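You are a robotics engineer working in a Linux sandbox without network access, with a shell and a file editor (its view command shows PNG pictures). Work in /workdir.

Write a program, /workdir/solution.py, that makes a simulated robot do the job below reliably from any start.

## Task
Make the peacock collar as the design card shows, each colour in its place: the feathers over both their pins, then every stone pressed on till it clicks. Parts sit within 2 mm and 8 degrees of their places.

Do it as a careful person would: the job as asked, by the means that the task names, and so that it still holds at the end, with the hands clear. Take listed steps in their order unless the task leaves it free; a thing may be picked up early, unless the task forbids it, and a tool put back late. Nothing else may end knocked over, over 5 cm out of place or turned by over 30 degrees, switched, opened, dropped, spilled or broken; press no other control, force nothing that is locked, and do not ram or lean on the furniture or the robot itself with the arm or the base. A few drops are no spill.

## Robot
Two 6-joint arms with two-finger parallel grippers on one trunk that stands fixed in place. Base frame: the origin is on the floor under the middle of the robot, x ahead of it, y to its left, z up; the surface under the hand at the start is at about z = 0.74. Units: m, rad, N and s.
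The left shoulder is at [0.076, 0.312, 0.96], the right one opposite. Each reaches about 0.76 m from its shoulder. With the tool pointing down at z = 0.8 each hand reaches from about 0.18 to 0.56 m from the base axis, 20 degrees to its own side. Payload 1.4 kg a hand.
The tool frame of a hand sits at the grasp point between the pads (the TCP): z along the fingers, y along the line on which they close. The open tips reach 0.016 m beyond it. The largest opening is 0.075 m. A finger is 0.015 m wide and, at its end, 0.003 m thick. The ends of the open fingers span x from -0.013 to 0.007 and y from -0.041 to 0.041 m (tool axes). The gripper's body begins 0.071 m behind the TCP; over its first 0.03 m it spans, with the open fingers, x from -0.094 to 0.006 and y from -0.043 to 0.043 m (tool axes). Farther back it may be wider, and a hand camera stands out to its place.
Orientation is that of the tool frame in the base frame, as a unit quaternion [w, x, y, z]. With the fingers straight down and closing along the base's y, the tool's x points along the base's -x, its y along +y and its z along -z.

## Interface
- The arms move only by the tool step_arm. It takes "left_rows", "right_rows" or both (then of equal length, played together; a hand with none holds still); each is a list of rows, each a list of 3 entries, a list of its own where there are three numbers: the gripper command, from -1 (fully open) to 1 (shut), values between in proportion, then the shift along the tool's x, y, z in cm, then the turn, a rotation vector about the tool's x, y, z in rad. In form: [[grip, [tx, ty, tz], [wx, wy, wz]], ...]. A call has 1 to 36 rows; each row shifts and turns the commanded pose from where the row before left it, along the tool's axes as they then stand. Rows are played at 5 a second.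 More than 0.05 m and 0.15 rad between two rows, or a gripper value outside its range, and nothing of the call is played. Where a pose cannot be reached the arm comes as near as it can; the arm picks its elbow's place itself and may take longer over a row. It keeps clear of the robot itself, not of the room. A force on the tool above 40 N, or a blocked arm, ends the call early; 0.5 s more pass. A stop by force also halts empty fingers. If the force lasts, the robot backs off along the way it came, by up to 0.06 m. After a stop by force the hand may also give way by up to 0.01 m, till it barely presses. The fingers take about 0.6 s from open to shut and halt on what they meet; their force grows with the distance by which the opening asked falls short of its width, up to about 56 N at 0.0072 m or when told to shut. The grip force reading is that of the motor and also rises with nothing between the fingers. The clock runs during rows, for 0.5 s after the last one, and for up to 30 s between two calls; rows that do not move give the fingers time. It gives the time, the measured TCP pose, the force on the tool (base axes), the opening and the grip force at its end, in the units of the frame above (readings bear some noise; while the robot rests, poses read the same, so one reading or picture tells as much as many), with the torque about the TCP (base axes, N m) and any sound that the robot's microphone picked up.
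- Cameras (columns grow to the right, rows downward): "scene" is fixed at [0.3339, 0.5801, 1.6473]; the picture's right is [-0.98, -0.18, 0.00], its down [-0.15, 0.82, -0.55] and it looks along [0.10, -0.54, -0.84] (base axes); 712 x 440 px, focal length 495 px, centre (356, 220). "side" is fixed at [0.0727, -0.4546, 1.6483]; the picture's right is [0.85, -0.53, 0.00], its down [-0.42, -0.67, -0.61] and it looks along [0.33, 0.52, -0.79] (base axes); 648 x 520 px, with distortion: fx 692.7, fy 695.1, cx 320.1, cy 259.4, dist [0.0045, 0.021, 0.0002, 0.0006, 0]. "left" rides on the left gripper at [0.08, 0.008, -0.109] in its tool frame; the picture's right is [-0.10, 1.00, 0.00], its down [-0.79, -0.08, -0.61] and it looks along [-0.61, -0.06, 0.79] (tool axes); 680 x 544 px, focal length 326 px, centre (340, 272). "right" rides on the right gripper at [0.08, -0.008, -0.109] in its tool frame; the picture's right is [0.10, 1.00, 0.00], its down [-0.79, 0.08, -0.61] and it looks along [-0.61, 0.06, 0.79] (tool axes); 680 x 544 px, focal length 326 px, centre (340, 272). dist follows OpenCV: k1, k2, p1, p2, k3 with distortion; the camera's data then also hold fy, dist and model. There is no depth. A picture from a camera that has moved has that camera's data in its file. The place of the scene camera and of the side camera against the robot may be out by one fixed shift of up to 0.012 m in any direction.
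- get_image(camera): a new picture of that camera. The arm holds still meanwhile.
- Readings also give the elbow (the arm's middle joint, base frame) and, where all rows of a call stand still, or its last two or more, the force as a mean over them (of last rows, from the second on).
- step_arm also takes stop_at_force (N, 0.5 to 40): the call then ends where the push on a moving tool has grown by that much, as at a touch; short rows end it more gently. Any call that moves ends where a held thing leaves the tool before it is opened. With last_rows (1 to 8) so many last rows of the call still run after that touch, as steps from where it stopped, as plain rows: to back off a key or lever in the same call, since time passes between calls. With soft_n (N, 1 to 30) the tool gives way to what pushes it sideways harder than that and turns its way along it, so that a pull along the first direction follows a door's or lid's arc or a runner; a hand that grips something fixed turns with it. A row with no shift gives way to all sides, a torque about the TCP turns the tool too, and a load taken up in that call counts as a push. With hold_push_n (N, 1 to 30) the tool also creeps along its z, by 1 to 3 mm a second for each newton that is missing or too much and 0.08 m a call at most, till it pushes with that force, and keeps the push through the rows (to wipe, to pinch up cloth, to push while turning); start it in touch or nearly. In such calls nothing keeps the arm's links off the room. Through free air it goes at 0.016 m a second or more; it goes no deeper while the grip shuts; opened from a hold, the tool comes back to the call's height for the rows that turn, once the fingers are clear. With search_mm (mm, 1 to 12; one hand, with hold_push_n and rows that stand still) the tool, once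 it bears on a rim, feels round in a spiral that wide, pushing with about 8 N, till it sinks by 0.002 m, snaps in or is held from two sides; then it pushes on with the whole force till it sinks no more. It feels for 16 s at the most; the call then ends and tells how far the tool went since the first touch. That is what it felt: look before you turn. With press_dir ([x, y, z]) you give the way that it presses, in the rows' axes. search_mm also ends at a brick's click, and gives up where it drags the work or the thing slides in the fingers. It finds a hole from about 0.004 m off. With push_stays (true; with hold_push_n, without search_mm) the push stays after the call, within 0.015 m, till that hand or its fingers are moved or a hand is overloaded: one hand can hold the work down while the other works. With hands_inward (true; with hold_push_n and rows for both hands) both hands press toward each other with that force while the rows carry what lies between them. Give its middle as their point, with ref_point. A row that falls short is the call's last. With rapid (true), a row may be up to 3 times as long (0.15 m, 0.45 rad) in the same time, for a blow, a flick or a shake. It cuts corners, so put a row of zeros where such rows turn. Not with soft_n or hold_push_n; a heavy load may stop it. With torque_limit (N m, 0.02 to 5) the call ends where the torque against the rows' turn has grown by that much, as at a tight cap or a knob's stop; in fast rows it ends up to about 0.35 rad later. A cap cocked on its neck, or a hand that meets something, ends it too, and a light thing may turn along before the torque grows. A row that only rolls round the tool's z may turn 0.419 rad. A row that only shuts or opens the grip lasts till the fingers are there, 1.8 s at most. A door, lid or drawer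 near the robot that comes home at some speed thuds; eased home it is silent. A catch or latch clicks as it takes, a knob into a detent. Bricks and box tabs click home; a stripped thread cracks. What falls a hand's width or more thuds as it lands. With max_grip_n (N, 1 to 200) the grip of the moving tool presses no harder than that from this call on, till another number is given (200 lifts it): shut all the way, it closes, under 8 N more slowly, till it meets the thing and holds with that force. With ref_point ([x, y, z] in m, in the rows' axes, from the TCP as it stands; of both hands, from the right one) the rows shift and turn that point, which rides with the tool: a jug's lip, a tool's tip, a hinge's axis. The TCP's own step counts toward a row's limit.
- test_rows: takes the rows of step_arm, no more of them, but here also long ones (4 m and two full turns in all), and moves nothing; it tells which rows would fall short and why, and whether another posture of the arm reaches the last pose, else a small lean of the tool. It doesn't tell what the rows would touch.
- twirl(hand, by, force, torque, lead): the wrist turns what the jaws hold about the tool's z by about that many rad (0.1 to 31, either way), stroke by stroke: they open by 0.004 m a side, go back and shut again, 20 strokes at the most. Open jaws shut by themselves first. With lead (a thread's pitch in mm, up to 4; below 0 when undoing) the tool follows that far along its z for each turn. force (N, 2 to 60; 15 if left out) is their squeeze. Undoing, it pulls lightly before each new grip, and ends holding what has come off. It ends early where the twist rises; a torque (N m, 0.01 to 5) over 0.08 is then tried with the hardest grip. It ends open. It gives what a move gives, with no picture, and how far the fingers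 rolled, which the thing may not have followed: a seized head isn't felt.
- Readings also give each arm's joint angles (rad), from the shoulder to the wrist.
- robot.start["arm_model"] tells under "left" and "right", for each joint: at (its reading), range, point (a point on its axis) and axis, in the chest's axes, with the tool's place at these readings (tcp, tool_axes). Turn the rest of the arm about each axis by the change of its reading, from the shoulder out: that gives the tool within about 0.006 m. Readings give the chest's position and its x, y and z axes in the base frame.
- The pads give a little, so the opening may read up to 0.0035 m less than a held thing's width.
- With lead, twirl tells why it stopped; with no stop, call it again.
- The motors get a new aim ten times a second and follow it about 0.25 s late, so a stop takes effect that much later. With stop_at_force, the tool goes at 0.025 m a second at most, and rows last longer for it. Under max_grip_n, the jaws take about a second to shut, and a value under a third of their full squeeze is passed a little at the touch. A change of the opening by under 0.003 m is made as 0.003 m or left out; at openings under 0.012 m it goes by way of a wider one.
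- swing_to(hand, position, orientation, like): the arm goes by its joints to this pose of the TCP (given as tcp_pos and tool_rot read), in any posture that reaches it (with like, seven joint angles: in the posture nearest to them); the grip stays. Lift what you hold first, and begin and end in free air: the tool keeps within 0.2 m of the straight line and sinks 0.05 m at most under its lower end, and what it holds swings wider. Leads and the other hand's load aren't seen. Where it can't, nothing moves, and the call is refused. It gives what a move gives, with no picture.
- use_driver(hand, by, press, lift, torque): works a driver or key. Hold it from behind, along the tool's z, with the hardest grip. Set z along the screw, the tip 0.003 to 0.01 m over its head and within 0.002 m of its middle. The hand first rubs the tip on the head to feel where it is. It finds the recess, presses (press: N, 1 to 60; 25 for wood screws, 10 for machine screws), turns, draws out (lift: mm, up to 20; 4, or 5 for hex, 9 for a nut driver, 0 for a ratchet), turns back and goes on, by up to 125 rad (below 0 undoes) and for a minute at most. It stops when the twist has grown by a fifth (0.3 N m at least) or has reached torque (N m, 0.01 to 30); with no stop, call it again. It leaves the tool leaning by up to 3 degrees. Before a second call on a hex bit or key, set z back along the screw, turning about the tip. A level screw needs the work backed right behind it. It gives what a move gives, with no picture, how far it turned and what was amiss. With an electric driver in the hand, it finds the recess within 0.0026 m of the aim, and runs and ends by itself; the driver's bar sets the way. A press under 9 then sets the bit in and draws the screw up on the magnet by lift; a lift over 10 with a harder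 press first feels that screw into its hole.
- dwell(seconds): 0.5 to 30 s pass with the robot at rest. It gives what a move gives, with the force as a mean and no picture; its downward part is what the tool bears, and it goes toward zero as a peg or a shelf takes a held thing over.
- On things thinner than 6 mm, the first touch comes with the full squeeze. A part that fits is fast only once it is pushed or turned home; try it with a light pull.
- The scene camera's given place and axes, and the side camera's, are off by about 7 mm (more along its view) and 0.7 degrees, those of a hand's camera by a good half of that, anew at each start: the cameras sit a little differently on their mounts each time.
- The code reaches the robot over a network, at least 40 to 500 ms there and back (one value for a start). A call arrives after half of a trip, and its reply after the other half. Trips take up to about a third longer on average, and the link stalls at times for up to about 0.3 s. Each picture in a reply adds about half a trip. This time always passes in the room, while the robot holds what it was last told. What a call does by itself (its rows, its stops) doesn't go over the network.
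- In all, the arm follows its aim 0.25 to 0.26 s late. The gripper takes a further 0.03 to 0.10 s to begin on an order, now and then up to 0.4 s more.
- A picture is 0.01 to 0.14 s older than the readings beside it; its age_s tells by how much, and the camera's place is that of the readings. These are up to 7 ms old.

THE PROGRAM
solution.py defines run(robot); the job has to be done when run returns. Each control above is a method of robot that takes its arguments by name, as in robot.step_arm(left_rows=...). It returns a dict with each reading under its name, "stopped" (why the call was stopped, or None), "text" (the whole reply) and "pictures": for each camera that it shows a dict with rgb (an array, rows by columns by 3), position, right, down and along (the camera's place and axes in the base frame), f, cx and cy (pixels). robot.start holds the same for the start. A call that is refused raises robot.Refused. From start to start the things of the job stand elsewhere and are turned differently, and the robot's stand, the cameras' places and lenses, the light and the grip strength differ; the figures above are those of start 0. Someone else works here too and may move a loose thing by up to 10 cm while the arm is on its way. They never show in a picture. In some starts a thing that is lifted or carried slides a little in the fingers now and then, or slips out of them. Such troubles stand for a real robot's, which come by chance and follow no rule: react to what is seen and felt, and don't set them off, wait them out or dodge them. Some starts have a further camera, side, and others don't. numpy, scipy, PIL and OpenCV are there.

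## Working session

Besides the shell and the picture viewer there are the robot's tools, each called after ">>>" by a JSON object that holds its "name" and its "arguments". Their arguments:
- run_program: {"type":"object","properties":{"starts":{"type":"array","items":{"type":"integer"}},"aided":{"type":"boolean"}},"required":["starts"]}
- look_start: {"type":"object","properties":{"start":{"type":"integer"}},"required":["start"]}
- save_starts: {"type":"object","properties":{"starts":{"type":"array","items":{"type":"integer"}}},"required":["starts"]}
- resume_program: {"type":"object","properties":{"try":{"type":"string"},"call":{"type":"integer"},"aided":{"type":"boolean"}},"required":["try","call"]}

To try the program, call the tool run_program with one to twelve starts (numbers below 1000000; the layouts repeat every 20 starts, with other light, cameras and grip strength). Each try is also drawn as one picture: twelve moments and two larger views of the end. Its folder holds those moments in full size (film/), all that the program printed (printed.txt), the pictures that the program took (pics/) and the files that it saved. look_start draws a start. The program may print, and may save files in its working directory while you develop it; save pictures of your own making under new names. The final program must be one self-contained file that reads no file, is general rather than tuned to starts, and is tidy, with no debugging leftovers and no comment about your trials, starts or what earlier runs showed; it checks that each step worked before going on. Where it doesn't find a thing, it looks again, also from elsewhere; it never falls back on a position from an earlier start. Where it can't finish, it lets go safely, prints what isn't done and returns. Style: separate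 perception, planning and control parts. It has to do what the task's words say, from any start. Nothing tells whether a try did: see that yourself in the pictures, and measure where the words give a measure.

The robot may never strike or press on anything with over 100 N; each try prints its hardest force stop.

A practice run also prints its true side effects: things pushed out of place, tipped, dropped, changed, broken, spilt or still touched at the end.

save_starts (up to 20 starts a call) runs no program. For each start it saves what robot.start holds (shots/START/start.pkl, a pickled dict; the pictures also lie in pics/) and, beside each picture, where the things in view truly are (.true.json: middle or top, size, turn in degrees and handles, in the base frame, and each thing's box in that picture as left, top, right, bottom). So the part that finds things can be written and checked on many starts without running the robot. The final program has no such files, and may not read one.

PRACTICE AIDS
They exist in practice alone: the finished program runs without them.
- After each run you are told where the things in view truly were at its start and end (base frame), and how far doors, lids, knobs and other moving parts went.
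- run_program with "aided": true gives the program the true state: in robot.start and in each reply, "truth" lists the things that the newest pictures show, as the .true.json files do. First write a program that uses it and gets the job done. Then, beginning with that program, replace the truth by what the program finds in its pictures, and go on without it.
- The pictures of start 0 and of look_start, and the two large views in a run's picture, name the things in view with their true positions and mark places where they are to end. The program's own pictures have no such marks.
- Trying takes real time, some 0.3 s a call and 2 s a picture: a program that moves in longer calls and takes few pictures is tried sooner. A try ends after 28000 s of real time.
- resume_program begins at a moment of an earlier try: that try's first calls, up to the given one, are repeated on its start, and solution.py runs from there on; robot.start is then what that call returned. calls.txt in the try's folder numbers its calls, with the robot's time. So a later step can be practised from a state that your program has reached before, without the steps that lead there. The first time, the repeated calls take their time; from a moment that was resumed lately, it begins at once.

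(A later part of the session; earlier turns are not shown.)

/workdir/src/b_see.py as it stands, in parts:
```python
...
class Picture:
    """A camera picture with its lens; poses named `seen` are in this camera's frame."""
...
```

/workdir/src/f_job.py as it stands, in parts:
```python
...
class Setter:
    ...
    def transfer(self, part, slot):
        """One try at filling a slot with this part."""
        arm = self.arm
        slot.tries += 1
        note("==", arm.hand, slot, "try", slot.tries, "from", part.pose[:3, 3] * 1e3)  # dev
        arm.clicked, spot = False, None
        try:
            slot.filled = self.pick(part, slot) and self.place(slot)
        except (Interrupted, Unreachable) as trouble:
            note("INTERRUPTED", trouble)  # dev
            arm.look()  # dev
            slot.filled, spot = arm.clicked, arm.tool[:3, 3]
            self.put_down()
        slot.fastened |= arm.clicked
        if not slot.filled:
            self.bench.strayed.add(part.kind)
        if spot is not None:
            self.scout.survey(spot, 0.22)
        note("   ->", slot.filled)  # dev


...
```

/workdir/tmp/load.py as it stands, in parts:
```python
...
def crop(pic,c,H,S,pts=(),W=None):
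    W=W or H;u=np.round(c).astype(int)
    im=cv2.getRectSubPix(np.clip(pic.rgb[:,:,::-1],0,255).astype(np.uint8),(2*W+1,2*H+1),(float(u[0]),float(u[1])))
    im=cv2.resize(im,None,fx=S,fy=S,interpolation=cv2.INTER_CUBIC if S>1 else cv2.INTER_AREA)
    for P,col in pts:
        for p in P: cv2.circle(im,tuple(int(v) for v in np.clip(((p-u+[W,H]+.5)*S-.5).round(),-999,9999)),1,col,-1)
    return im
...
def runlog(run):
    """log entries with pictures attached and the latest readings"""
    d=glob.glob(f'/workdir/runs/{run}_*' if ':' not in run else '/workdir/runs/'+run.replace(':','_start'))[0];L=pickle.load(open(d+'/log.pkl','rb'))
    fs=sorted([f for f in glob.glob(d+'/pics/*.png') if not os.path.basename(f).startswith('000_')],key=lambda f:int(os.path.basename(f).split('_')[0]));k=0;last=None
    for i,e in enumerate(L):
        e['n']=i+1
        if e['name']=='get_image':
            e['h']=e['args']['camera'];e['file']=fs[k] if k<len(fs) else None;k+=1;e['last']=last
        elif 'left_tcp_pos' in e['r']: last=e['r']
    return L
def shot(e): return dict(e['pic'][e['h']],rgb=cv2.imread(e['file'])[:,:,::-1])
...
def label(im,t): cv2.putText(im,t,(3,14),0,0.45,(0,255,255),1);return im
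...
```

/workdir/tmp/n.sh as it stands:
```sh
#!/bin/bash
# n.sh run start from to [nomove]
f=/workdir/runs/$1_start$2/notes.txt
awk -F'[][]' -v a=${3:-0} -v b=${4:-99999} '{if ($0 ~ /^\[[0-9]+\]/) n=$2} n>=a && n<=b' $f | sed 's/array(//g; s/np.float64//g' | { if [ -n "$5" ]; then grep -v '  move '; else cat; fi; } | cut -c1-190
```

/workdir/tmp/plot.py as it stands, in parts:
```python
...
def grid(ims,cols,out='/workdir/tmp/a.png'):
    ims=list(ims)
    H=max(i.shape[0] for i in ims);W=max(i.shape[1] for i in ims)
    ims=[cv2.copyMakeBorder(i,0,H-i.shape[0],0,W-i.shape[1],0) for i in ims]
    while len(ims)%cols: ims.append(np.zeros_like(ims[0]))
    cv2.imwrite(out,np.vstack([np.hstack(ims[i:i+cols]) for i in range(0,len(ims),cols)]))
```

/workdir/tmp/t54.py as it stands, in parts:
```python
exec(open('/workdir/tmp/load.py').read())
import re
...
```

>>> {"name": "run_program", "arguments": {"starts": [0,1,2,4,5,26], "aided": true}}

```text
start 0: the program ran to its end; ended at 1043 s after 650 calls; force stops 0; side effects: none; picture: runs/023_start0/film.png
truly, at the start (base frame, m): large feather drop middle [0.383, -0.164, 0.758], turned 178.0 degrees; feather drop middle [0.551, 0.279, 0.758], turned -180.0 degrees; feather drop middle [0.523, -0.267, 0.758], turned 178.0 degrees; feather drop middle [0.551, 0.384, 0.758], turned -180.0 degrees; feather drop middle [0.527, -0.162, 0.758], turned 178.0 degrees; feather drop middle [0.551, 0.228, 0.758], turned -180.0 degrees; feather drop middle [0.521, -0.318, 0.758], turned 178.0 degrees; feather drop middle [0.551, 0.333, 0.758], turned -180.0 degrees; feather drop middle [0.525, -0.213, 0.758], turned 178.0 degrees; snap stone middle [0.455, 0.28, 0.76], turned 90.0 degrees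; snap stone middle [0.4, 0.23, 0.76], turned 90.0 degrees; snap stone middle [0.427, -0.261, 0.76], turned 88.0 degrees; snap stone middle [0.4, 0.325, 0.76], turned 90.0 degrees; snap stone middle [0.37, -0.309, 0.76], turned 88.0 degrees; snap stone middle [0.455, 0.23, 0.76], turned 90.0 degrees; snap stone middle [0.373, -0.214, 0.76], turned 88.0 degrees
truly, at the end (base frame, m): large feather drop middle [0.394, 0.036, 0.762], turned 179.0 degrees; feather drop middle [0.463, 0.127, 0.762], turned 111.0 degrees; feather drop middle [0.408, -0.004, 0.762], turned -156.0 degrees; feather drop middle [0.431, 0.107, 0.762], turned 133.0 degrees; feather drop middle [0.443, -0.047, 0.761], turned -134.0 degrees; feather drop middle [0.409, 0.076, 0.762], turned 154.0 degrees; feather drop middle [0.473, -0.07, 0.761], turned -118.0 degrees; feather drop middle [0.5, 0.134, 0.762], turned 88.0 degrees; feather drop middle [0.533, -0.215, 0.758], turned -179.0 degrees; snap stone middle [0.391, 0.036, 0.771], turned 54.0 degrees; snap stone middle [0.4, 0.08, 0.771], turned 70.0 degrees; snap stone middle [0.426, -0.262, 0.76], turned 88.0 degrees; snap stone middle [0.412, 0.217, 0.753], turned 73.0 degrees; snap stone middle [0.424, 0.113, 0.771], turned 139.0 degrees; snap stone middle [0.459, 0.135, 0.771], turned 78.0 degrees; snap stone middle [0.4, -0.008, 0.771], turned 112.0 degrees
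GIVEUP the purple feather on ray 9 does not go on
GIVEUP no teal feather is to be found within reach
GIVEUP no teal stone is to be found within reach
The collar is finished.

start 1: the program ran to its end; ended at 1033 s after 694 calls; force stops 0; side effects: none; picture: runs/023_start1/film.png
truly, at the start (base frame, m): large feather drop middle [0.386, -0.218, 0.758], turned -178.0 degrees; feather drop middle [0.52, 0.237, 0.758], turned -180.0 degrees; feather drop middle [0.532, -0.311, 0.758], turned -178.0 degrees; feather drop middle [0.52, 0.342, 0.758], turned -180.0 degrees; feather drop middle [0.529, -0.206, 0.758], turned -178.0 degrees; feather drop middle [0.52, 0.186, 0.758], turned -180.0 degrees; feather drop middle [0.534, -0.362, 0.758], turned -178.0 degrees; feather drop middle [0.52, 0.291, 0.758], turned -180.0 degrees; feather drop middle [0.531, -0.257, 0.758], turned -178.0 degrees; snap stone middle [0.423, 0.239, 0.76], turned 90.0 degrees; snap stone middle [0.368, 0.189, 0.76], turned 90.0 degrees; snap stone middle [0.436, -0.312, 0.76], turned 92.0 degrees; snap stone middle [0.368, 0.284, 0.76], turned 90.0 degrees; snap stone middle [0.382, -0.363, 0.76], turned 92.0 degrees; snap stone middle [0.423, 0.189, 0.76], turned 90.0 degrees; snap stone middle [0.38, -0.268, 0.76], turned 92.0 degrees
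truly, at the end (base frame, m): large feather drop middle [0.395, -0.019, 0.762], turned -179.0 degrees; feather drop middle [0.46, 0.074, 0.762], turned 114.0 degrees; feather drop middle [0.411, -0.059, 0.762], turned -153.0 degrees; feather drop middle [0.429, 0.053, 0.762], turned 135.0 degrees; feather drop middle [0.434, -0.088, 0.762], turned -131.0 degrees; feather drop middle [0.408, 0.022, 0.762], turned 159.0 degrees; feather drop middle [0.466, -0.108, 0.762], turned -111.0 degrees; feather drop middle [0.497, 0.083, 0.762], turned 92.0 degrees; feather drop middle [0.503, -0.114, 0.762], turned -89.0 degrees; snap stone middle [0.416, 0.215, 0.753], turned 89.0 degrees; snap stone middle [0.4, 0.025, 0.771], turned 72.0 degrees; snap stone middle [0.462, -0.117, 0.771], turned 118.0 degrees; snap stone middle [0.422, 0.06, 0.771], turned 61.0 degrees; snap stone middle [0.413, -0.17, 0.745], turned 121.0 degrees; snap stone middle [0.456, 0.083, 0.771], turned 76.0 degrees; snap stone middle [0.403, -0.062, 0.771], turned 120.0 degrees
GIVEUP the green stone on ray 5 does not go on
GIVEUP the orange stone on ray 7 does not go on
The collar is finished.

start 2: the program ran to its end; ended at 1625 s after 1117 calls; force stops 0; side effects: none; picture: runs/023_start2/film.png
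truly, at the start (base frame, m): large feather drop middle [0.398, -0.227, 0.758], turned -179.0 degrees; feather drop middle [0.556, 0.261, 0.758], turned -177.0 degrees; feather drop middle [0.543, -0.321, 0.758], turned -179.0 degrees; feather drop middle [0.55, 0.366, 0.758], turned -177.0 degrees; feather drop middle [0.541, -0.216, 0.758], turned -179.0 degrees; feather drop middle [0.558, 0.211, 0.758], turned -177.0 degrees; feather drop middle [0.544, -0.372, 0.758], turned -179.0 degrees; feather drop middle [0.553, 0.315, 0.758], turned -177.0 degrees; feather drop middle [0.542, -0.267, 0.758], turned -179.0 degrees; snap stone middle [0.459, 0.259, 0.76], turned 93.0 degrees; snap stone middle [0.407, 0.206, 0.76], turned 93.0 degrees; snap stone middle [0.446, -0.321, 0.76], turned 91.0 degrees; snap stone middle [0.402, 0.301, 0.76], turned 93.0 degrees; snap stone middle [0.392, -0.372, 0.76], turned 91.0 degrees; snap stone middle [0.462, 0.209, 0.76], turned 93.0 degrees; snap stone middle [0.391, -0.277, 0.76], turned 91.0 degrees
truly, at the end (base frame, m): large feather drop middle [0.395, -0.018, 0.762], turned -179.0 degrees; feather drop middle [0.47, 0.097, 0.759], turned 110.0 degrees; feather drop middle [0.465, -0.107, 0.762], turned -110.0 degrees; feather drop middle [0.43, 0.054, 0.762], turned 135.0 degrees; feather drop middle [0.433, -0.088, 0.762], turned -132.0 degrees; feather drop middle [0.409, 0.023, 0.762], turned 158.0 degrees; feather drop middle [0.543, -0.372, 0.758], turned -179.0 degrees; feather drop middle [0.497, 0.083, 0.762], turned 90.0 degrees; feather drop middle [0.502, -0.113, 0.762], turned -88.0 degrees; snap stone middle [0.324, 0.126, 0.745], turned -111.0 degrees; snap stone middle [0.408, 0.148, 0.745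], turned -79.0 degrees; snap stone middle [0.446, -0.32, 0.76], turned 91.0 degrees; snap stone middle [0.427, -0.094, 0.771], turned 47.0 degrees; snap stone middle [0.328, -0.334, 0.745], turned 6.0 degrees; snap stone middle [0.4, 0.026, 0.771], turned 66.0 degrees; snap stone middle [0.462, -0.116, 0.771], turned 112.0 degrees
GIVEUP the green feather on ray 2 does not go on
GIVEUP the green feather on ray 6 does not go on
GIVEUP no purple feather is to be found within reach
GIVEUP no green stone is to be found within reach
The collar is finished.

start 4: the program ran to its end; ended at 741 s after 514 calls; force stops 0; side effects: none; picture: runs/023_start4/film.png
truly, at the start (base frame, m): large feather drop middle [0.323, -0.281, 0.758], turned 177.0 degrees; feather drop middle [0.467, 0.18, 0.758], turned -179.0 degrees; feather drop middle [0.462, -0.384, 0.758], turned 177.0 degrees; feather drop middle [0.465, 0.285, 0.758], turned -179.0 degrees; feather drop middle [0.467, -0.279, 0.758], turned 177.0 degrees; feather drop middle [0.468, 0.129, 0.758], turned -179.0 degrees; feather drop middle [0.459, -0.435, 0.758], turned 177.0 degrees; feather drop middle [0.466, 0.234, 0.758], turned -179.0 degrees; feather drop middle [0.464, -0.33, 0.758], turned 177.0 degrees; snap stone middle [0.371, 0.181, 0.76], turned 91.0 degrees; snap stone middle [0.317, 0.129, 0.76], turned 91.0 degrees; snap stone middle [0.366, -0.378, 0.76], turned 87.0 degrees; snap stone middle [0.315, 0.224, 0.76], turned 91.0 degrees; snap stone middle [0.308, -0.425, 0.76], turned 87.0 degrees; snap stone middle [0.372, 0.131, 0.76], turned 91.0 degrees; snap stone middle [0.313, -0.33, 0.76], turned 87.0 degrees
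truly, at the end (base frame, m): large feather drop middle [0.295, -0.066, 0.762], turned -180.0 degrees; feather drop middle [0.363, 0.026, 0.762], turned 111.0 degrees; feather drop middle [0.31, -0.106, 0.762], turned -155.0 degrees; feather drop middle [0.331, 0.005, 0.762], turned 134.0 degrees; feather drop middle [0.331, -0.137, 0.762], turned -134.0 degrees; feather drop middle [0.433, 0.164, 0.759], turned -71.0 degrees; feather drop middle [0.363, -0.157, 0.762], turned -112.0 degrees; feather drop middle [0.4, 0.033, 0.762], turned 90.0 degrees; feather drop middle [0.4, -0.164, 0.762], turned -89.0 degrees; snap stone middle [0.292, -0.065, 0.771], turned 54.0 degrees; snap stone middle [0.301, -0.109, 0.771], turned 65.0 degrees; snap stone middle [0.359, -0.166, 0.771], turned 125.0 degrees; snap stone middle [0.325, 0.012, 0.771], turned 60.0 degrees; snap stone middle [0.245, -0.362, 0.745], turned 144.0 degrees; snap stone middle [0.359, 0.035, 0.771], turned 78.0 degrees; snap stone middle [0.312, -0.33, 0.76], turned 87.0 degrees
GIVEUP no green feather is to be found within reach
Stopped: out of reach.
Not done: orange stone on ray 7

start 5: the program ran to its end; ended at 1032 s after 655 calls; force stops 0; side effects: none; picture: runs/023_start5/film.png
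truly, at the start (base frame, m): large feather drop middle [0.31, -0.273, 0.758], turned -179.0 degrees; feather drop middle [0.463, 0.184, 0.758], turned 177.0 degrees; feather drop middle [0.455, -0.367, 0.758], turned -179.0 degrees; feather drop middle [0.469, 0.289, 0.758], turned 177.0 degrees; feather drop middle [0.453, -0.262, 0.758], turned -179.0 degrees; feather drop middle [0.461, 0.133, 0.758], turned 177.0 degrees; feather drop middle [0.456, -0.418, 0.758], turned -179.0 degrees; feather drop middle [0.466, 0.238, 0.758], turned 177.0 degrees; feather drop middle [0.454, -0.313, 0.758], turned -179.0 degrees; snap stone middle [0.367, 0.191, 0.76], turned 87.0 degrees; snap stone middle [0.31, 0.144, 0.76], turned 87.0 degrees; snap stone middle [0.359, -0.367, 0.76], turned 91.0 degrees; snap stone middle [0.315, 0.239, 0.76], turned 87.0 degrees; snap stone middle [0.305, -0.418, 0.76], turned 91.0 degrees; snap stone middle [0.365, 0.141, 0.76], turned 87.0 degrees; snap stone middle [0.303, -0.323, 0.76], turned 91.0 degrees
truly, at the end (base frame, m): large feather drop middle [0.295, -0.063, 0.762], turned 179.0 degrees; feather drop middle [0.364, 0.028, 0.762], turned 112.0 degrees; feather drop middle [0.309, -0.103, 0.762], turned -157.0 degrees; feather drop middle [0.333, 0.007, 0.762], turned 134.0 degrees; feather drop middle [0.411, -0.224, 0.743], turned 180.0 degrees; feather drop middle [0.31, -0.023, 0.762], turned 156.0 degrees; feather drop middle [0.362, -0.155, 0.762], turned -112.0 degrees; feather drop middle [0.401, 0.035, 0.762], turned 90.0 degrees; feather drop middle [0.399, -0.162, 0.762], turned -91.0 degrees; snap stone middle [0.342, 0.088, 0.745], turned -79.0 degrees; snap stone middle [0.302, -0.019, 0.771],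 turned 66.0 degrees; snap stone middle [0.301, -0.107, 0.771], turned 141.0 degrees; snap stone middle [0.401, 0.044, 0.771], turned 63.0 degrees; snap stone middle [0.304, -0.354, 0.753], turned -103.0 degrees; snap stone middle [0.36, 0.036, 0.771], turned 73.0 degrees; snap stone middle [0.243, -0.316, 0.748], turned 95.0 degrees
GIVEUP the teal feather on ray 7 does not go on
GIVEUP the teal stone on the band's right stud does not go on
GIVEUP no orange stone is to be found within reach
The collar is finished.

start 26: the program ran to its end; ended at 781 s after 554 calls; force stops 0; side effects: none; picture: runs/023_start26/film.png
truly, at the start (base frame, m): large feather drop middle [0.316, -0.219, 0.758], turned -180.0 degrees; feather drop middle [0.459, 0.234, 0.758], turned 178.0 degrees; feather drop middle [0.46, -0.315, 0.758], turned -180.0 degrees; feather drop middle [0.463, 0.339, 0.758], turned 178.0 degrees; feather drop middle [0.46, -0.21, 0.758], turned -180.0 degrees; feather drop middle [0.457, 0.183, 0.758], turned 178.0 degrees; feather drop middle [0.461, -0.366, 0.758], turned -180.0 degrees; feather drop middle [0.461, 0.288, 0.758], turned 178.0 degrees; feather drop middle [0.46, -0.261, 0.758], turned -180.0 degrees; snap stone middle [0.363, 0.239, 0.76], turned 88.0 degrees; snap stone middle [0.306, 0.191, 0.76], turned 88.0 degrees; snap stone middle [0.364, -0.314, 0.76], turned 90.0 degrees; snap stone middle [0.309, 0.286, 0.76], turned 88.0 degrees; snap stone middle [0.309, -0.364, 0.76], turned 90.0 degrees; snap stone middle [0.361, 0.189, 0.76], turned 88.0 degrees; snap stone middle [0.309, -0.269, 0.76], turned 90.0 degrees
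truly, at the end (base frame, m): large feather drop middle [0.296, -0.016, 0.762], turned -180.0 degrees; feather drop middle [0.363, 0.076, 0.762], turned 113.0 degrees; feather drop middle [0.311, -0.056, 0.762], turned -156.0 degrees; feather drop middle [0.33, 0.055, 0.762], turned 134.0 degrees; feather drop middle [0.332, -0.087, 0.762], turned -134.0 degrees; feather drop middle [0.31, 0.025, 0.762], turned 158.0 degrees; feather drop middle [0.365, -0.107, 0.762], turned -110.0 degrees; feather drop middle [0.399, 0.084, 0.762], turned 90.0 degrees; feather drop middle [0.402, -0.113, 0.762], turned -89.0 degrees; snap stone middle [0.292, -0.016, 0.771], turned 46.0 degrees; snap stone middle [0.25, 0.138, 0.745], turned 5.0 degrees; snap stone middle [0.361, -0.115, 0.771], turned 126.0 degrees; snap stone middle [0.324, 0.062, 0.771], turned 52.0 degrees; snap stone middle [0.326, -0.093, 0.771], turned 145.0 degrees; snap stone middle [0.359, 0.085, 0.771], turned 73.0 degrees; snap stone middle [0.31, -0.079, 0.765], turned 151.0 degrees
GIVEUP the orange stone on ray 9 does not go on
GIVEUP no blue stone is to be found within reach
The collar is finished.
```

```bash
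cd /workdir; for s in 0 1 2 4 5 26; do echo "### $s"; grep "== .*try\|INTERR\|   -> \|GIVEUP\|part gone\|Trace" runs/023_start$s/notes.txt | sed 's/ \+/ /g' | awk '/==/{if(l!="" && (l !~ /try 1 .*-> True/))print l; l=$0; next} {sub(/^\[[0-9]+\]/,""); l=l $0} END{print l}' | sed 's/INTERRUPTED/!/; s/ feather on/ F/; s/ stone on/ S/; s/== //' | cut -c1-150; done
```

```text
### 0
[58] left teal F ray 3 try 1 from [528.6 381.3 753.5] ! dropped at row 0 of 16 -> False
[75] left teal F ray 3 try 2 from [525.8 382.9 753.6] -> True
[138] right teal F ray 7 try 1 from [ 512.9 -159. 753.5] ! dropped at row 10 of 15 -> False
[155] right green F ray 8 try 1 from [ 508.3 -314.8 754.3] ! dropped at row 12 of 17 -> False
[172] right purple F ray 9 try 1 from [ 513.5 -209.6 753.9] ! the collar is not clear to see -> False
[194] right purple F ray 9 try 2 from [ 514.7 -211.5 753.7] ! the collar is not clear to see -> False
[216] right purple F ray 9 try 3 from [ 514.3 -211.6 754. ] ! the collar is not clear to see -> False
[238] right purple F ray 9 try 4 from [ 515.4 -212.4 753.3] ! the collar is not clear to see -> False
[262] right purple F ray 9 try 5 from [ 515.4 -212.2 753.3] ! the collar is not clear to see -> False
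[284] right purple F ray 9 try 6 from [ 517.5 -212. 752.9] ! the collar is not clear to see -> False
[306] right purple F ray 9 try 7 from [ 517.5 -213.4 753.2] ! the collar is not clear to see -> False
[328] right purple F ray 9 try 8 from [ 518.4 -213.1 753.1] ! the collar is not clear to see -> False GIVEUP the purple feather on ray 9 does not go o
[385] left orange S ray 1 try 1 from [439.9 325.2 754.6] ! dropped at row 5 of 13 -> False
[402] left orange S ray 1 try 2 from [463. 214.4 754.6] -> True
[440] left orange S ray 3 try 1 from [385. 322.7 754.6] ! dropped at row 5 of 14 -> False
[457] left orange S ray 3 try 2 from [395.1 212.9 754.8] part gone -> False
[464] left orange S ray 3 try 3 from [397.4 214.7 748.7] part gone -> False
[471] left orange S ray 3 try 4 from [396.5 214.9 748.4] -> False
[515] right orange S ray 3 try 5 from [ 364.9 -308. 753.2] -> True
[540] right green S ray 5 try 1 from [465.9 -48. 754.2] -> False
[543] right blue S ray 6 try 1 from [ 372. -211.6 753.1] ! dropped at row 5 of 13 -> False
[562] right blue S ray 6 try 2 from [388.8 -90.9 753. ] -> True
[579] right teal S the band's right stud try 1 from [ 425. -213.3 753. ] ! dropped at row 9 of 14 -> False
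[597] left green S ray 5 try 2 from [438.5 279.1 754.7] -> True GIVEUP no teal stone is to be found within reach
### 1
[88] left green F ray 4 try 1 from [511.1 183.5 752.2] ! dropped at row 6 of 14 -> False
[106] right large blue F ray 5 try 1 from [ 383.4 -207.9 753.4] ! dropped at row 5 of 13 -> False
[123] right large blue F ray 5 try 2 from [383.6 -99.5 754.9] -> True
[236] left green F ray 4 try 2 from [447.6 120. 753.3] -> True
[256] left orange S ray 1 try 1 from [424.1 283.9 753.2] ! dropped at row 5 of 13 -> False
[273] left orange S ray 1 try 2 from [463. 176.7 753.5] -> True
[290] left blue S ray 2 try 1 from [423.6 188.1 753.5] ! dropped at row 2 of 10 -> False
[309] left blue S ray 2 try 2 from [433. 166.7 744.4] -> True
[366] left green S ray 5 try 1 from [425.6 237.5 753.3] ! dropped at row 2 of 15 -> False
[393] left green S ray 5 try 2 from [418.3 215.2 742.3] -> False
[408] left green S ray 5 try 3 from [419.2 212.8 743. ] -> False
[423] left green S ray 5 try 4 from [418.5 213. 742.5] -> False
[438] left green S ray 5 try 5 from [420.7 212.6 743. ] -> False
[453] left green S ray 5 try 6 from [422. 213.7 743. ] -> False
[468] left green S ray 5 try 7 from [419.8 213.3 742.3] -> False
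[483] left green S ray 5 try 8 from [418.8 213.5 742.5] -> False GIVEUP the green stone on ray 5 does not go on
[498] left teal S the band's left stud try 1 from [401.7 333. 753.6] ! dropped at row 5 of 17 -> False
[517] left teal S the band's left stud try 2 from [444.6 237.3 743.8] -> True
[535] right blue S ray 6 try 1 from [ 415.7 -206.7 754.2] -> False
[538] right blue S ray 6 try 2 from [ 379.2 -256.4 754.8] -> True
[555] right orange S ray 7 try 1 from [ 384.3 -351.2 754.8] ! dropped at row 8 of 16 -> False
[572] right orange S ray 7 try 2 from [ 409.2 -156.6 742.9] -> False
[627] right orange S ray 7 try 3 from [ 405.8 -154.6 745.5] -> False
[644] right orange S ray 7 try 4 from [ 405.8 -154.6 746.3] -> False
[649] right orange S ray 7 try 5 from [ 408.1 -155.8 743.8] -> False
[654] right orange S ray 7 try 6 from [ 406.9 -155.2 745.1] -> False
[659] right orange S ray 7 try 7 from [ 405.9 -154.7 746.6] -> False
[674] right orange S ray 7 try 8 from [ 409.8 -157.4 737.8] -> False GIVEUP the orange stone on ray 7 does not go on
### 2
[44] left green F ray 2 try 1 from [529.7 254.7 753. ] ! dropped at row 12 of 18 -> False
[61] left green F ray 2 try 2 from [533.6 201.8 753.9] -> False
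[112] left green F ray 2 try 3 from [532.6 202.9 753.6] -> False
[163] left green F ray 2 try 4 from [532.1 203.1 754. ] -> False
[214] left green F ray 2 try 5 from [532.8 203.4 754.1] -> False
[265] left green F ray 2 try 6 from [534.1 203.6 754.5] -> False
[316] left green F ray 2 try 7 from [533.8 203.4 754.1] -> False
[367] left green F ray 2 try 8 from [534.6 202.7 754.3] -> False GIVEUP the green feather on ray 2 does not go on
[450] left green F ray 6 try 1 from [454.3 94.3 753.1] -> False
[465] left green F ray 6 try 2 from [449.5 96.7 756.2] -> False
[480] left green F ray 6 try 3 from [449.7 96.1 755.8] -> False
[495] left green F ray 6 try 4 from [449.7 96.6 755.3] -> False
[510] left green F ray 6 try 5 from [449.7 95.2 755.3] -> False
[525] left green F ray 6 try 6 from [449.9 96.1 755.8] -> False
[540] left green F ray 6 try 7 from [450.7 96.1 755.8] -> False
[555] left green F ray 6 try 8 from [450.4 96.2 755.5] -> False GIVEUP the green feather on ray 6 does not go on
[650] left purple F ray 1 try 2 from [483.9 93.6 753.9] -> False
[665] left purple F ray 1 try 3 from [480.7 86.2 758.2] -> False GIVEUP no purple feather is to be found within reach
[675] right orange S ray 7 try 1 from [ 374.7 -375.2 753.6] ! dropped at row 1 of 16 -> False
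[692] right blue S ray 8 try 1 from [ 373.1 -281.3 755.1] ! dropped at row 4 of 12 -> False
[709] right blue S ray 8 try 2 from [ 407. -208.6 749.2] -> True
[726] right orange S ray 9 try 1 from [ 429.2 -375.3 755.1] ! dropped at row 4 of 15 -> False
[743] right orange S ray 9 try 2 from [ 442. -292.3 755.2] -> True
[762] right teal S the band's right stud try 1 from [ 426. -280.6 755.1] ! the collar is not clear to see -> False
[784] right teal S the band's right stud try 2 from [454.6 -19.5 758.6] ! the collar is not clear to see -> False
[810] right teal S the band's right stud try 3 from [451. -21.2 758.5] ! the collar is not clear to see -> False
[836] right teal S the band's right stud try 4 from [453. -21.3 758.4] ! the collar is not clear to see -> False
[860] right teal S the band's right stud try 5 from [450.9 -22. 758.4] ! stopped in row 11 (right hand): the held thing left the tool; the commanded p
[883] left orange S ray 3 try 1 from [442.8 302. 754.6] -> False
[898] left orange S ray 3 try 2 from [443. 299.7 754.7] -> True
[925] left blue S ray 4 try 1 from [390.4 203.7 755.1] ! dropped at row 2 of 13 -> False
[942] left blue S ray 4 try 2 from [446.3 201.2 755.2] -> True
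[959] left green S ray 5 try 1 from [443.8 252.8 755.2] ! dropped at row 8 of 16 -> False
[978] left orange S ray 7 try 2 from [385.1 295.3 760.7] -> True
[995] left teal S the band's left stud try 1 from [414.9 348.2 755.2] ! dropped at row 6 of 17 -> False
[1012] left teal S the band's left stud try 2 from [456.9 211.2 749.3] ! the collar is not clear to see -> False
[1035] right teal S the band's right stud try 6 from [449. -21.9 759.1] -> True
[1078] right green S ray 5 try 2 from [333.4 -65.3 755.1] -> False GIVEUP no green stone is to be found within reach
### 4
[28] left purple F ray 1 try 1 from [448.1 233.8 755.8] ! dropped at row 8 of 20 -> False
[45] left purple F ray 1 try 2 from [407.6 136.1 747.9] -> True
[89] left green F ray 4 try 1 from [451.1 128.4 754.6] -> False
[107] right green F ray 6 try 1 from [ 459.7 -387.5 753.4] ! dropped at row 1 of 17 -> False
[124] right green F ray 6 try 2 from [ 453.1 -383.6 755. ] -> True
[152] right green F ray 8 try 1 from [ 455.7 -438.3 754.9] ! dropped at row 9 of 18 -> False
[169] right green F ray 8 try 2 from [ 397.7 -264. 748.7] -> True
[315] left teal S the band's left stud try 1 from [335.8 275.3 755.2] ! dropped at row 1 of 17 -> False
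[332] left teal S the band's left stud try 2 from [288.9 276.6 751.1] ! out of reach -> False
[340] left teal S the band's left stud try 3 from [290.1 277.7 746.2] ! out of reach -> False
[348] left teal S the band's left stud try 4 from [290.4 278. 746. ] ! out of reach -> False
[356] left teal S the band's left stud try 5 from [290.7 278.1 746.4] ! out of reach -> False
[364] left teal S the band's left stud try 6 from [290.4 278. 746.2] -> True
[384] right orange S ray 7 try 1 from [ 312.6 -428.1 755. ] ! dropped at row 1 of 16 -> False
[401] right orange S ray 7 try 2 from [ 249. -364.9 745.7] -> False
[404] right blue S ray 8 try 1 from [ 370.5 -380.8 754.9] ! dropped at row 4 of 14 -> False
[421] right blue S ray 8 try 2 from [ 371.6 -305.7 746. ] -> True
[457] right teal S the band's right stud try 1 from [ 372.7 -337.7 754.8] ! dropped at row 0 of 14 -> False
[476] right teal S the band's right stud try 2 from [ 374.9 -336.4 751.2] -> True
[505] right orange S ray 7 try 3 from [ 249.9 -364.9 746.3] -> False
### 5
[125] right teal F ray 7 try 1 from [ 436.3 -262.6 753.7] ! dropped at row 3 of 13 -> False
[142] right teal F ray 7 try 2 from [ 394.4 -228. 744.8] -> False
[157] right teal F ray 7 try 3 from [ 394.6 -227.4 743.3] -> False
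[172] right teal F ray 7 try 4 from [ 394.1 -228.7 743.2] -> False
[187] right green F ray 8 try 1 from [ 440.1 -418.5 754.6] ! dropped at row 7 of 16 -> False
[204] right teal F ray 7 try 5 from [ 394.8 -228. 744.7] -> False
[219] right teal F ray 7 try 6 from [ 394.4 -227.5 743.8] -> False
[234] right teal F ray 7 try 7 from [ 392. -230.2 743.2] -> False
[249] right teal F ray 7 try 8 from [ 392.4 -229. 743.1] -> False GIVEUP the teal feather on ray 7 does not go on
[264] right green F ray 8 try 2 from [ 390.5 -269.8 747.6] -> True
[296] right blue S ray 6 try 1 from [ 296.8 -324.2 754. ] ! dropped at row 1 of 14 -> False
[313] right blue S ray 8 try 1 from [ 354.9 -367.3 754.7] ! dropped at row 3 of 13 -> False
[330] right blue S ray 6 try 2 from [ 345.9 -275.8 749.8] -> True
[351] right orange S ray 9 try 1 from [ 355.7 -417.2 754.8] ! dropped at row 7 of 15 -> False
[368] right orange S ray 9 try 2 from [ 376.1 -249.5 754.9] -> True
[387] right teal S the band's right stud try 1 from [ 350.9 -322.3 754.9] ! dropped at row 0 of 14 -> False
[404] right teal S the band's right stud try 2 from [ 304.1 -309. 750.6] -> False
[419] right teal S the band's right stud try 3 from [ 301.3 -308.8 746.1] -> False
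[434] right teal S the band's right stud try 4 from [ 300. -308.3 746. ] ! out of reach -> False
[442] right teal S the band's right stud try 5 from [ 299.8 -307.6 747.5] ! out of reach -> False
[450] right teal S the band's right stud try 6 from [ 299.9 -307.7 747.7] -> False
[465] right teal S the band's right stud try 7 from [ 295.2 -307.7 745.6] -> False
[480] right teal S the band's right stud try 8 from [ 291.2 -307.2 745.9] ! out of reach -> False GIVEUP the teal stone on the band's right stud does 
[489] left orange S ray 1 try 1 from [378.4 238.8 754.3] ! dropped at row 6 of 13 -> False
[506] left orange S ray 1 try 2 from [318.8 242.6 758.2] -> True
[567] left green S ray 5 try 1 from [373.1 191.5 754.3] ! dropped at row 4 of 15 -> False
[584] left blue S ray 8 try 2 from [331.2 -64.1 754.2] -> False
[605] right orange S ray 3 try 1 from [ 285.9 -418.6 755.2] ! dropped at row 4 of 21 -> False
[644] right green S ray 5 try 2 from [652. -87.7 754.2] -> False GIVEUP no orange stone is to be found within reach
### 26
[28] left purple F ray 1 try 1 from [454.8 288.4 755.6] ! dropped at row 12 of 19 -> False
[45] left purple F ray 1 try 2 from [411.7 123.5 755.8] -> True
[180] right blue S ray 6 try 1 from [ 302.2 -270.4 753.7] ! dropped at row 9 of 14 -> False
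[235] right orange S ray 9 try 1 from [ 357.5 -366.2 755.2] ! dropped at row 8 of 15 -> False
[252] right orange S ray 9 try 2 from [ 386.9 -173.5 742. ] -> False
[267] right orange S ray 9 try 3 from [ 387.5 -173.5 737.1] -> False
[282] right orange S ray 9 try 4 from [ 389. -173. 736.9] -> False
[297] right orange S ray 9 try 5 from [ 389. -173.2 735.8] -> False
[312] right orange S ray 9 try 6 from [ 387.4 -171.9 736.6] -> False
[327] right orange S ray 9 try 7 from [ 388.1 -173.8 736.5] -> False
[342] right orange S ray 9 try 8 from [ 387.3 -173.8 737. ] -> False GIVEUP the orange stone on ray 9 does not go on
[357] right green S ray 5 try 1 from [326.3 -46.5 755.2] -> False
[360] right teal S the band's right stud try 1 from [ 356.3 -269.4 755.3] -> False
[375] right teal S the band's right stud try 2 from [ 356.8 -270.7 754.5] -> True
[431] left orange S ray 3 try 1 from [312. 287.5 760.3] ! dropped at row 3 of 14 -> False
[448] left orange S ray 3 try 2 from [312.8 227. 755.7] -> True
[465] left blue S ray 4 try 1 from [309.9 192.4 755.7] ! dropped at row 6 of 12 -> False
[482] left green S ray 5 try 2 from [365.2 240.1 755.6] -> True
[499] left teal S the band's left stud try 1 from [343.8 335.9 755.5] -> True GIVEUP no blue stone is to be found within reach
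```

```bash
cd /workdir && (for s in 0 1 2; do python3 tmp/replay2.py 023:$s; done >/dev/null 2>&1 &) ; cat > tmp/t55.py <<'E'
exec(open('/workdir/tmp/load.py').read())
import re
# the picture right after each drop (gripper view)
ims=[]
for run in sys.argv[1:]:
    L=runlog(run);t=open('/workdir/runs/'+run.replace(':','_start')+'/notes.txt').read()
    for m in re.finditer(r'\[(\d+)\] INTERRUPTED dropped',t):
        n=int(m[1]);pics=[e for e in L[n:] if e['name']=='get_image'][:2]
        e=pics[1];im=crop(Picture(shot(e)),(340,170),170,0.55,W=280);ims.append(label(im,f"{run[4:]}/{e['n']}"))
grid(ims,6)
E
python3 tmp/t55.py 023:0 023:1 023:2
```

```text
(no output)
```

View /workdir/tmp/a.png

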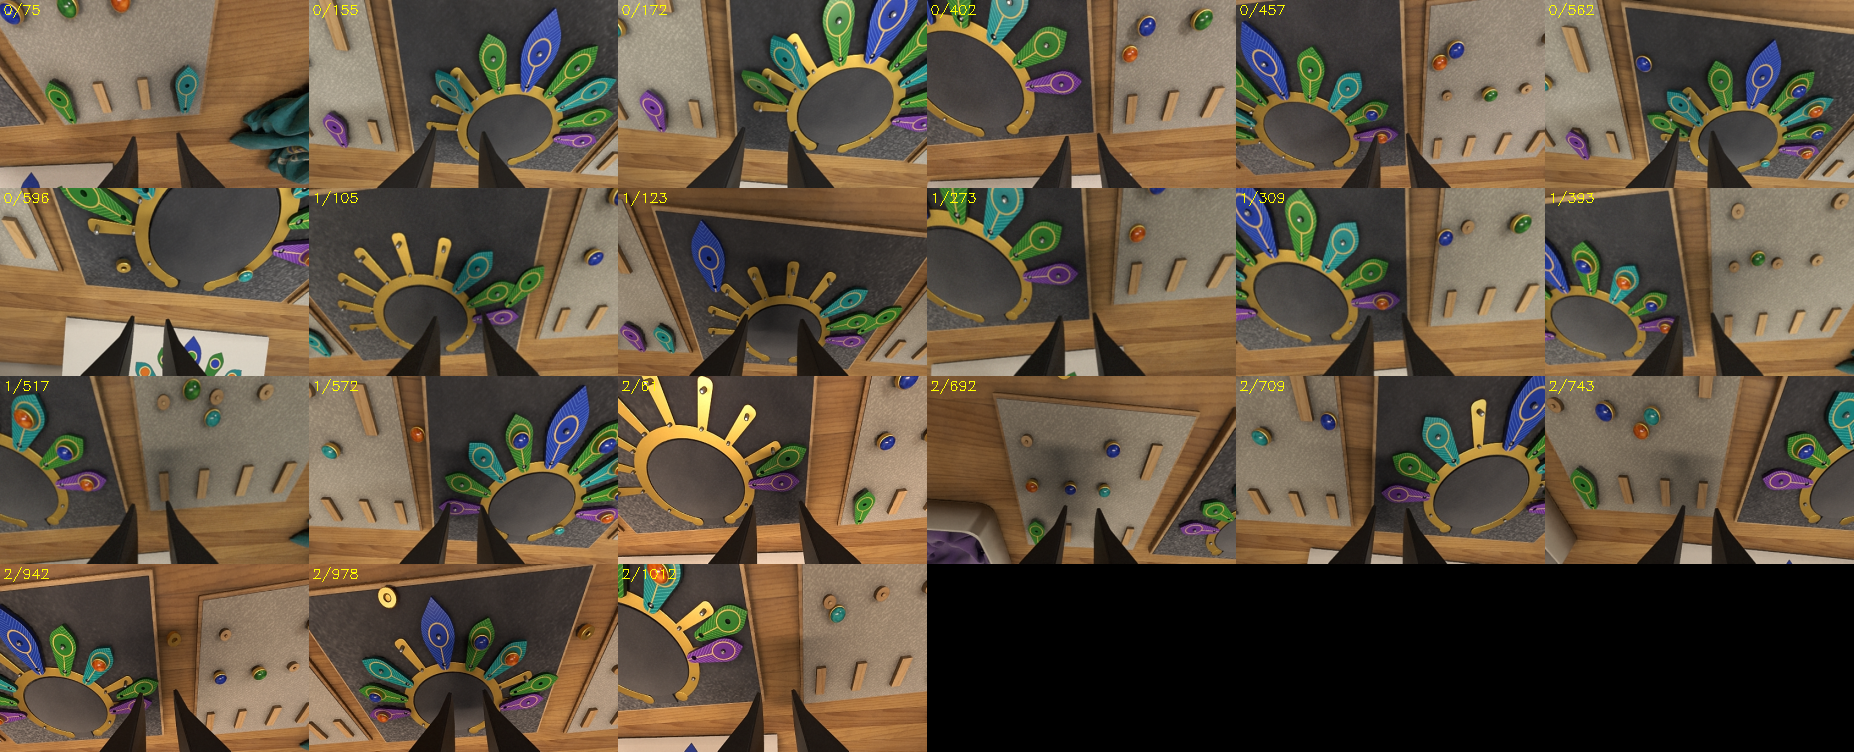

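```bash
cd /workdir && python3 tmp/t55.py 023:4 023:5 023:26; tmp/n.sh 023 4 89 107 | cut -c1-150;  tmp/n.sh 023 2 883 898 | cut -c1-150; tmp/n.sh 023 26 357 375 | cut -c1-150
```

```text
[89]    -> True
[89] == left green feather on ray 4 try 1 from [451.1 128.4 754.6]
[90]   move left dq [-0.5 -2.3  8.9 -3.9 -1.1  0.6] dx [-1.6  0.6 -1. ] lag [ 5.1 14.6  7.3 -9.5 11.5  8.1] F 1.4
[92]    -> False
[93]   move left dq [ 7.8  6.9 -4.6  0.2  3.8  3.3] dx [ 1.8 -0.1 -0.4] lag [ 5.2 14.9  6.3 -9.  11.6  8. ] F 1.1
[93] == right large blue feather on ray 5 try 1 from [ 327.4 -282.9  753.6]
[94]   move right dq [ 4.1  0.6 -3.5  3.5  1.5  1.4] dx [0.4 0.9 0.5] lag [  3.4  13.9   8.9 -13.7   8.2   6.7] F 0.4
[95]     blue stone 1.0 59 [ 372.1 -380.7  754.6    0.     0.4   -0. ]
[95]     blue stone 1.0 59 [ 318.9 -332.6  755.4   -0.3    0.2   -0. ]
[95]     large blue feather 1.0 92 [ 327.5 -283.1  753.9   -0.2   -0.1   -2.9]
[96]   move right dq [ 2.3 -1.3  6.5 -4.8  0.4 -1.2] dx [-1.4  0.4 -0.7] lag [  2.9  13.8   9.3 -14.2   8.    6.5] F 1.3
[97]   before grip 1.0 92 [-1.  -0.  -0.3] [-0.5  0.3 -0.4 -0.2  0.   0.1]
[99]   width 0.0326 57.3 [1.  0.  0.3 0.  0.  0. ] pitch 0.1 elbow 2.288
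[101]   move right dq [ 0.9  1.7  1.9 -1.3  0.4 -1.1] dx [-0.7 -0.4 -0.9] lag [  2.6  14.    8.5 -13.6   8.    6.7] F 1.4
[102]   held (1.0, 92, [ 0.4,  0.2, -0.3,  0.3, -0.2, -0.4])) (1.0, 92, [ 0.6,  0.2, -0.6,  0.3, -0.4, -0.5]))
[102]   collar 0.97 209 [-1.6  0.3  0.4  0.1  0.2  0.3]
[103]   move right dq [-0.4 -1.6 -0.9 -1.3  2.4  4.5] dx [1.1 0.4 0.6] lag [  2.5  13.8   8.3 -13.4   7.9   6.8] F 3.9
[104]   held (0.99, 91, [-0.1, -0. ,  0.2, -0.3, -0.5,  0.1])) (0.99, 91, [-0.1, -0.1,  0.3, -0.3, -0.4,  0.1]))
[104]   collar 0.96 169 [ 0.2  0.6  0.3  0.2 -0.1  0. ]
[104]   PART-SLOT [ 0.8 -0.2 -0.8 -0.4 -0.6 -0.2] lead [0. 0.]
[107]    -> True
[107] == right green feather on ray 6 try 1 from [ 459.7 -387.5  753.4]
[883]   move right dq [ 0.2  3.2  0.8  0.3  4.4 -4.2] dx [-0.8 -0.4 -0.8] lag [ 5.9 17.7  3.3 -4.1 12.7  4.9] F 0.7
[883] == left orange stone on ray 3 try 1 from [442.8 302.  754.6]
[884]   move left dq [ 2.3  6.5  3.8 -2.4  6.1  6.3] dx [-1.8 -0.2 -3.1] lag [ 7.5 20.4  6.6 -8.  15.1 12.4] F 0.7
[885]     green stone 1.0 59 [443.9 254.7 753.7   0.6   0.   -0.1]
[885]     blue stone 1.0 59 [390.1 204.3 755.4  -0.2  -0.2  -0.1]
[885]     blue stone 1.0 59 [445.1 205.3 754.2  -0.   -0.   -0.1]
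[885]     teal stone 0.98 58 [414.9 348.4 756.4   0.2   0.   -0.1]
[885]     orange stone 0.95 56 [441.6 299.9 755.6  -0.1  -0.6  -0.1]
[885]     orange stone 0.95 36 [386.  298.1 759.9   0.   -0.2  -0.1]
[886]   move left dq [-0.7  3.9  2.5 -2.3  2.6  2.8] dx [-1.1  0.6 -1.9] lag [ 7.2 19.6  6.1 -7.7 14.4 11.6] F 1.2
[887]   before grip 0.95 56 [-1.8  0.9 -1.6] [ 0.8 -0.4 -0.3 -0.2 -0.6 -0. ]
[888]   move left dq [ 1.8 10.2 -9.   7.   2.7  3. ] dx [-0.1 -0.4 -1.9] lag [ 7.3 19.1  5.8 -7.4 14.  11.3] F 0.4
[889]   before grip 0.97 57 [ 0.2 -0.1 -1.7] [ 0.4 -0.7 -0.5 -0.4 -0.5 -0. ]
[890]   move left dq [ 2.6  6.7  1.1 -0.3  7.3  5.4] dx [-1.6 -0.  -2.6] lag [ 7.3 19.1  5.8 -7.4 14.  11.3] F 1.6
[891]   before grip 0.95 56 [-1.8 -0.2 -2.7] [ 0.5 -0.6 -0.4 -0.6 -0.1 -0. ]
[892]   move left dq [ -0.4  10.7 -12.7  12.5   3.3   1.1] dx [-0.1  0.7 -1.2] lag [ 7.3 19.1  5.8 -7.4 14.  11.3] F 0.9
[893]   before grip 1.0 59 [-0.1  0.9 -1.2] [ 0.6 -0.7 -0.4 -0.  -0.5 -0. ]
[894]   move left dq [ 2.8  6.7 -1.5  1.5  6.7  3.2] dx [-1.  -0.1 -2.1] lag [ 7.3 19.1  5.8 -7.4 14.  11.3] F 1.0
[895]   before grip 1.0 59 [-1.1 -0.3 -2. ] [ 0.7 -0.4 -0.5 -0.  -0.7  0. ]
[896]   move left dq [-1.5  5.5  3.2 -5.9  3.1 -0.1] dx [-0.8  1.1 -2.7] lag [ 7.3 19.1  5.8 -7.4 14.  11.3] F 0.7
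[897]   before grip 0.95 56 [-1.3  0.9 -2.8] [ 1.1 -0.2 -0.3  0.1 -0.6 -0. ]
[898]    -> False
[898] == left orange stone on ray 3 try 2 from [443.  299.7 754.7]
[357]    -> False
[357] GIVEUP the orange stone on ray 9 does not go on
[357] == right green stone on ray 5 try 1 from [326.3 -46.5 755.2]
[358]   move right dq [-0.1 -2.1 11.1 -8.5 -5.6 -2.8] dx [-1.7 -0.8 -1.7] lag [  6.1  15.5  13.2 -17.   11.6  10.8] F 1.3
[360]    -> False
[360] == right teal stone on the band's right stud try 1 from [ 356.3 -269.4  755.3]
[361]   move right dq [-1.1  6.1 -0.3  3.9  1.1  0.3] dx [-1.7 -0.7 -1.6] lag [  6.1  15.8  12.2 -16.   12.3  11.1] F 1.2
[362]     teal stone 0.97 57 [ 357.2 -271.3  753.3   -0.3    0.3   -0. ]
[362]     orange stone 0.95 56 [ 387.3 -174.5  738.3    5.    -0.1    0. ]
[363]   move right dq [ 2.5  4.7  3.9 -1.7  4.   4.1] dx [-2.1  0.  -1.9] lag [  6.3  15.   12.2 -16.5  12.1  11.1] F 0.8
[364]   before grip 0.95 56 [-2.7 -0.1 -1.4] [ 0.6  0.5 -0.6  0.3  0.3 -0. ]
[365]   move right dq [ 1.7  3.   4.5 -4.9 -0.3 -2.1] dx [-1.3  0.4 -1.6] lag [  6.   14.4  11.7 -16.3  11.6  10.6] F 1.4
[366]   before grip 0.98 58 [-0.9  0.  -1.2] [ 0.2  0.8 -1.  -0.   0.7 -0. ]
[367]   move right dq [ 1.6  6.1  3.8 -5.5 -1.1  1.3] dx [-1.5  0.6 -2.4] lag [  6.   14.4  11.7 -16.3  11.6  10.6] F 0.5
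[368]   before grip 0.93 55 [-1.5  0.7 -2.4] [ 0.3  0.9 -1.1  0.3  0.6  0. ]
[369]   move right dq [ 2.4  5.8  0.2 -4.2  1.6  1.6] dx [-0.2  0.5 -1.7] lag [  6.   14.4  11.7 -16.3  11.6  10.6] F 1.7
[370]   before grip 1.0 59 [-1.6  0.9 -1.5] [ 1.7  0.4 -1.3  0.   1.  -0. ]
[371]   move right dq [ 3.3  7.3  0.  -1.7  2.  -1.1] dx [-1.   0.5 -2.1] lag [  6.   14.4  11.7 -16.3  11.6  10.6] F 1.7
[372]   before grip 0.97 57 [ 0.2  0.2 -2.5] [ 0.7  0.8 -0.9 -0.1  0.8  0. ]
[373]   move right dq [ 0.8  2.6  3.8 -3.8 -2.7 -3.4] dx [-1.2  0.4 -1.4] lag [  6.   14.4  11.7 -16.3  11.6  10.6] F 1.0
[374]   before grip 0.95 56 [-1.4  0.7 -1.6] [ 1.   0.7 -0.7  0.2  0.7  0. ]
[375]    -> False
[375] == right teal stone on the band's right stud try 2 from [ 356.8 -270.7  754.5]
```

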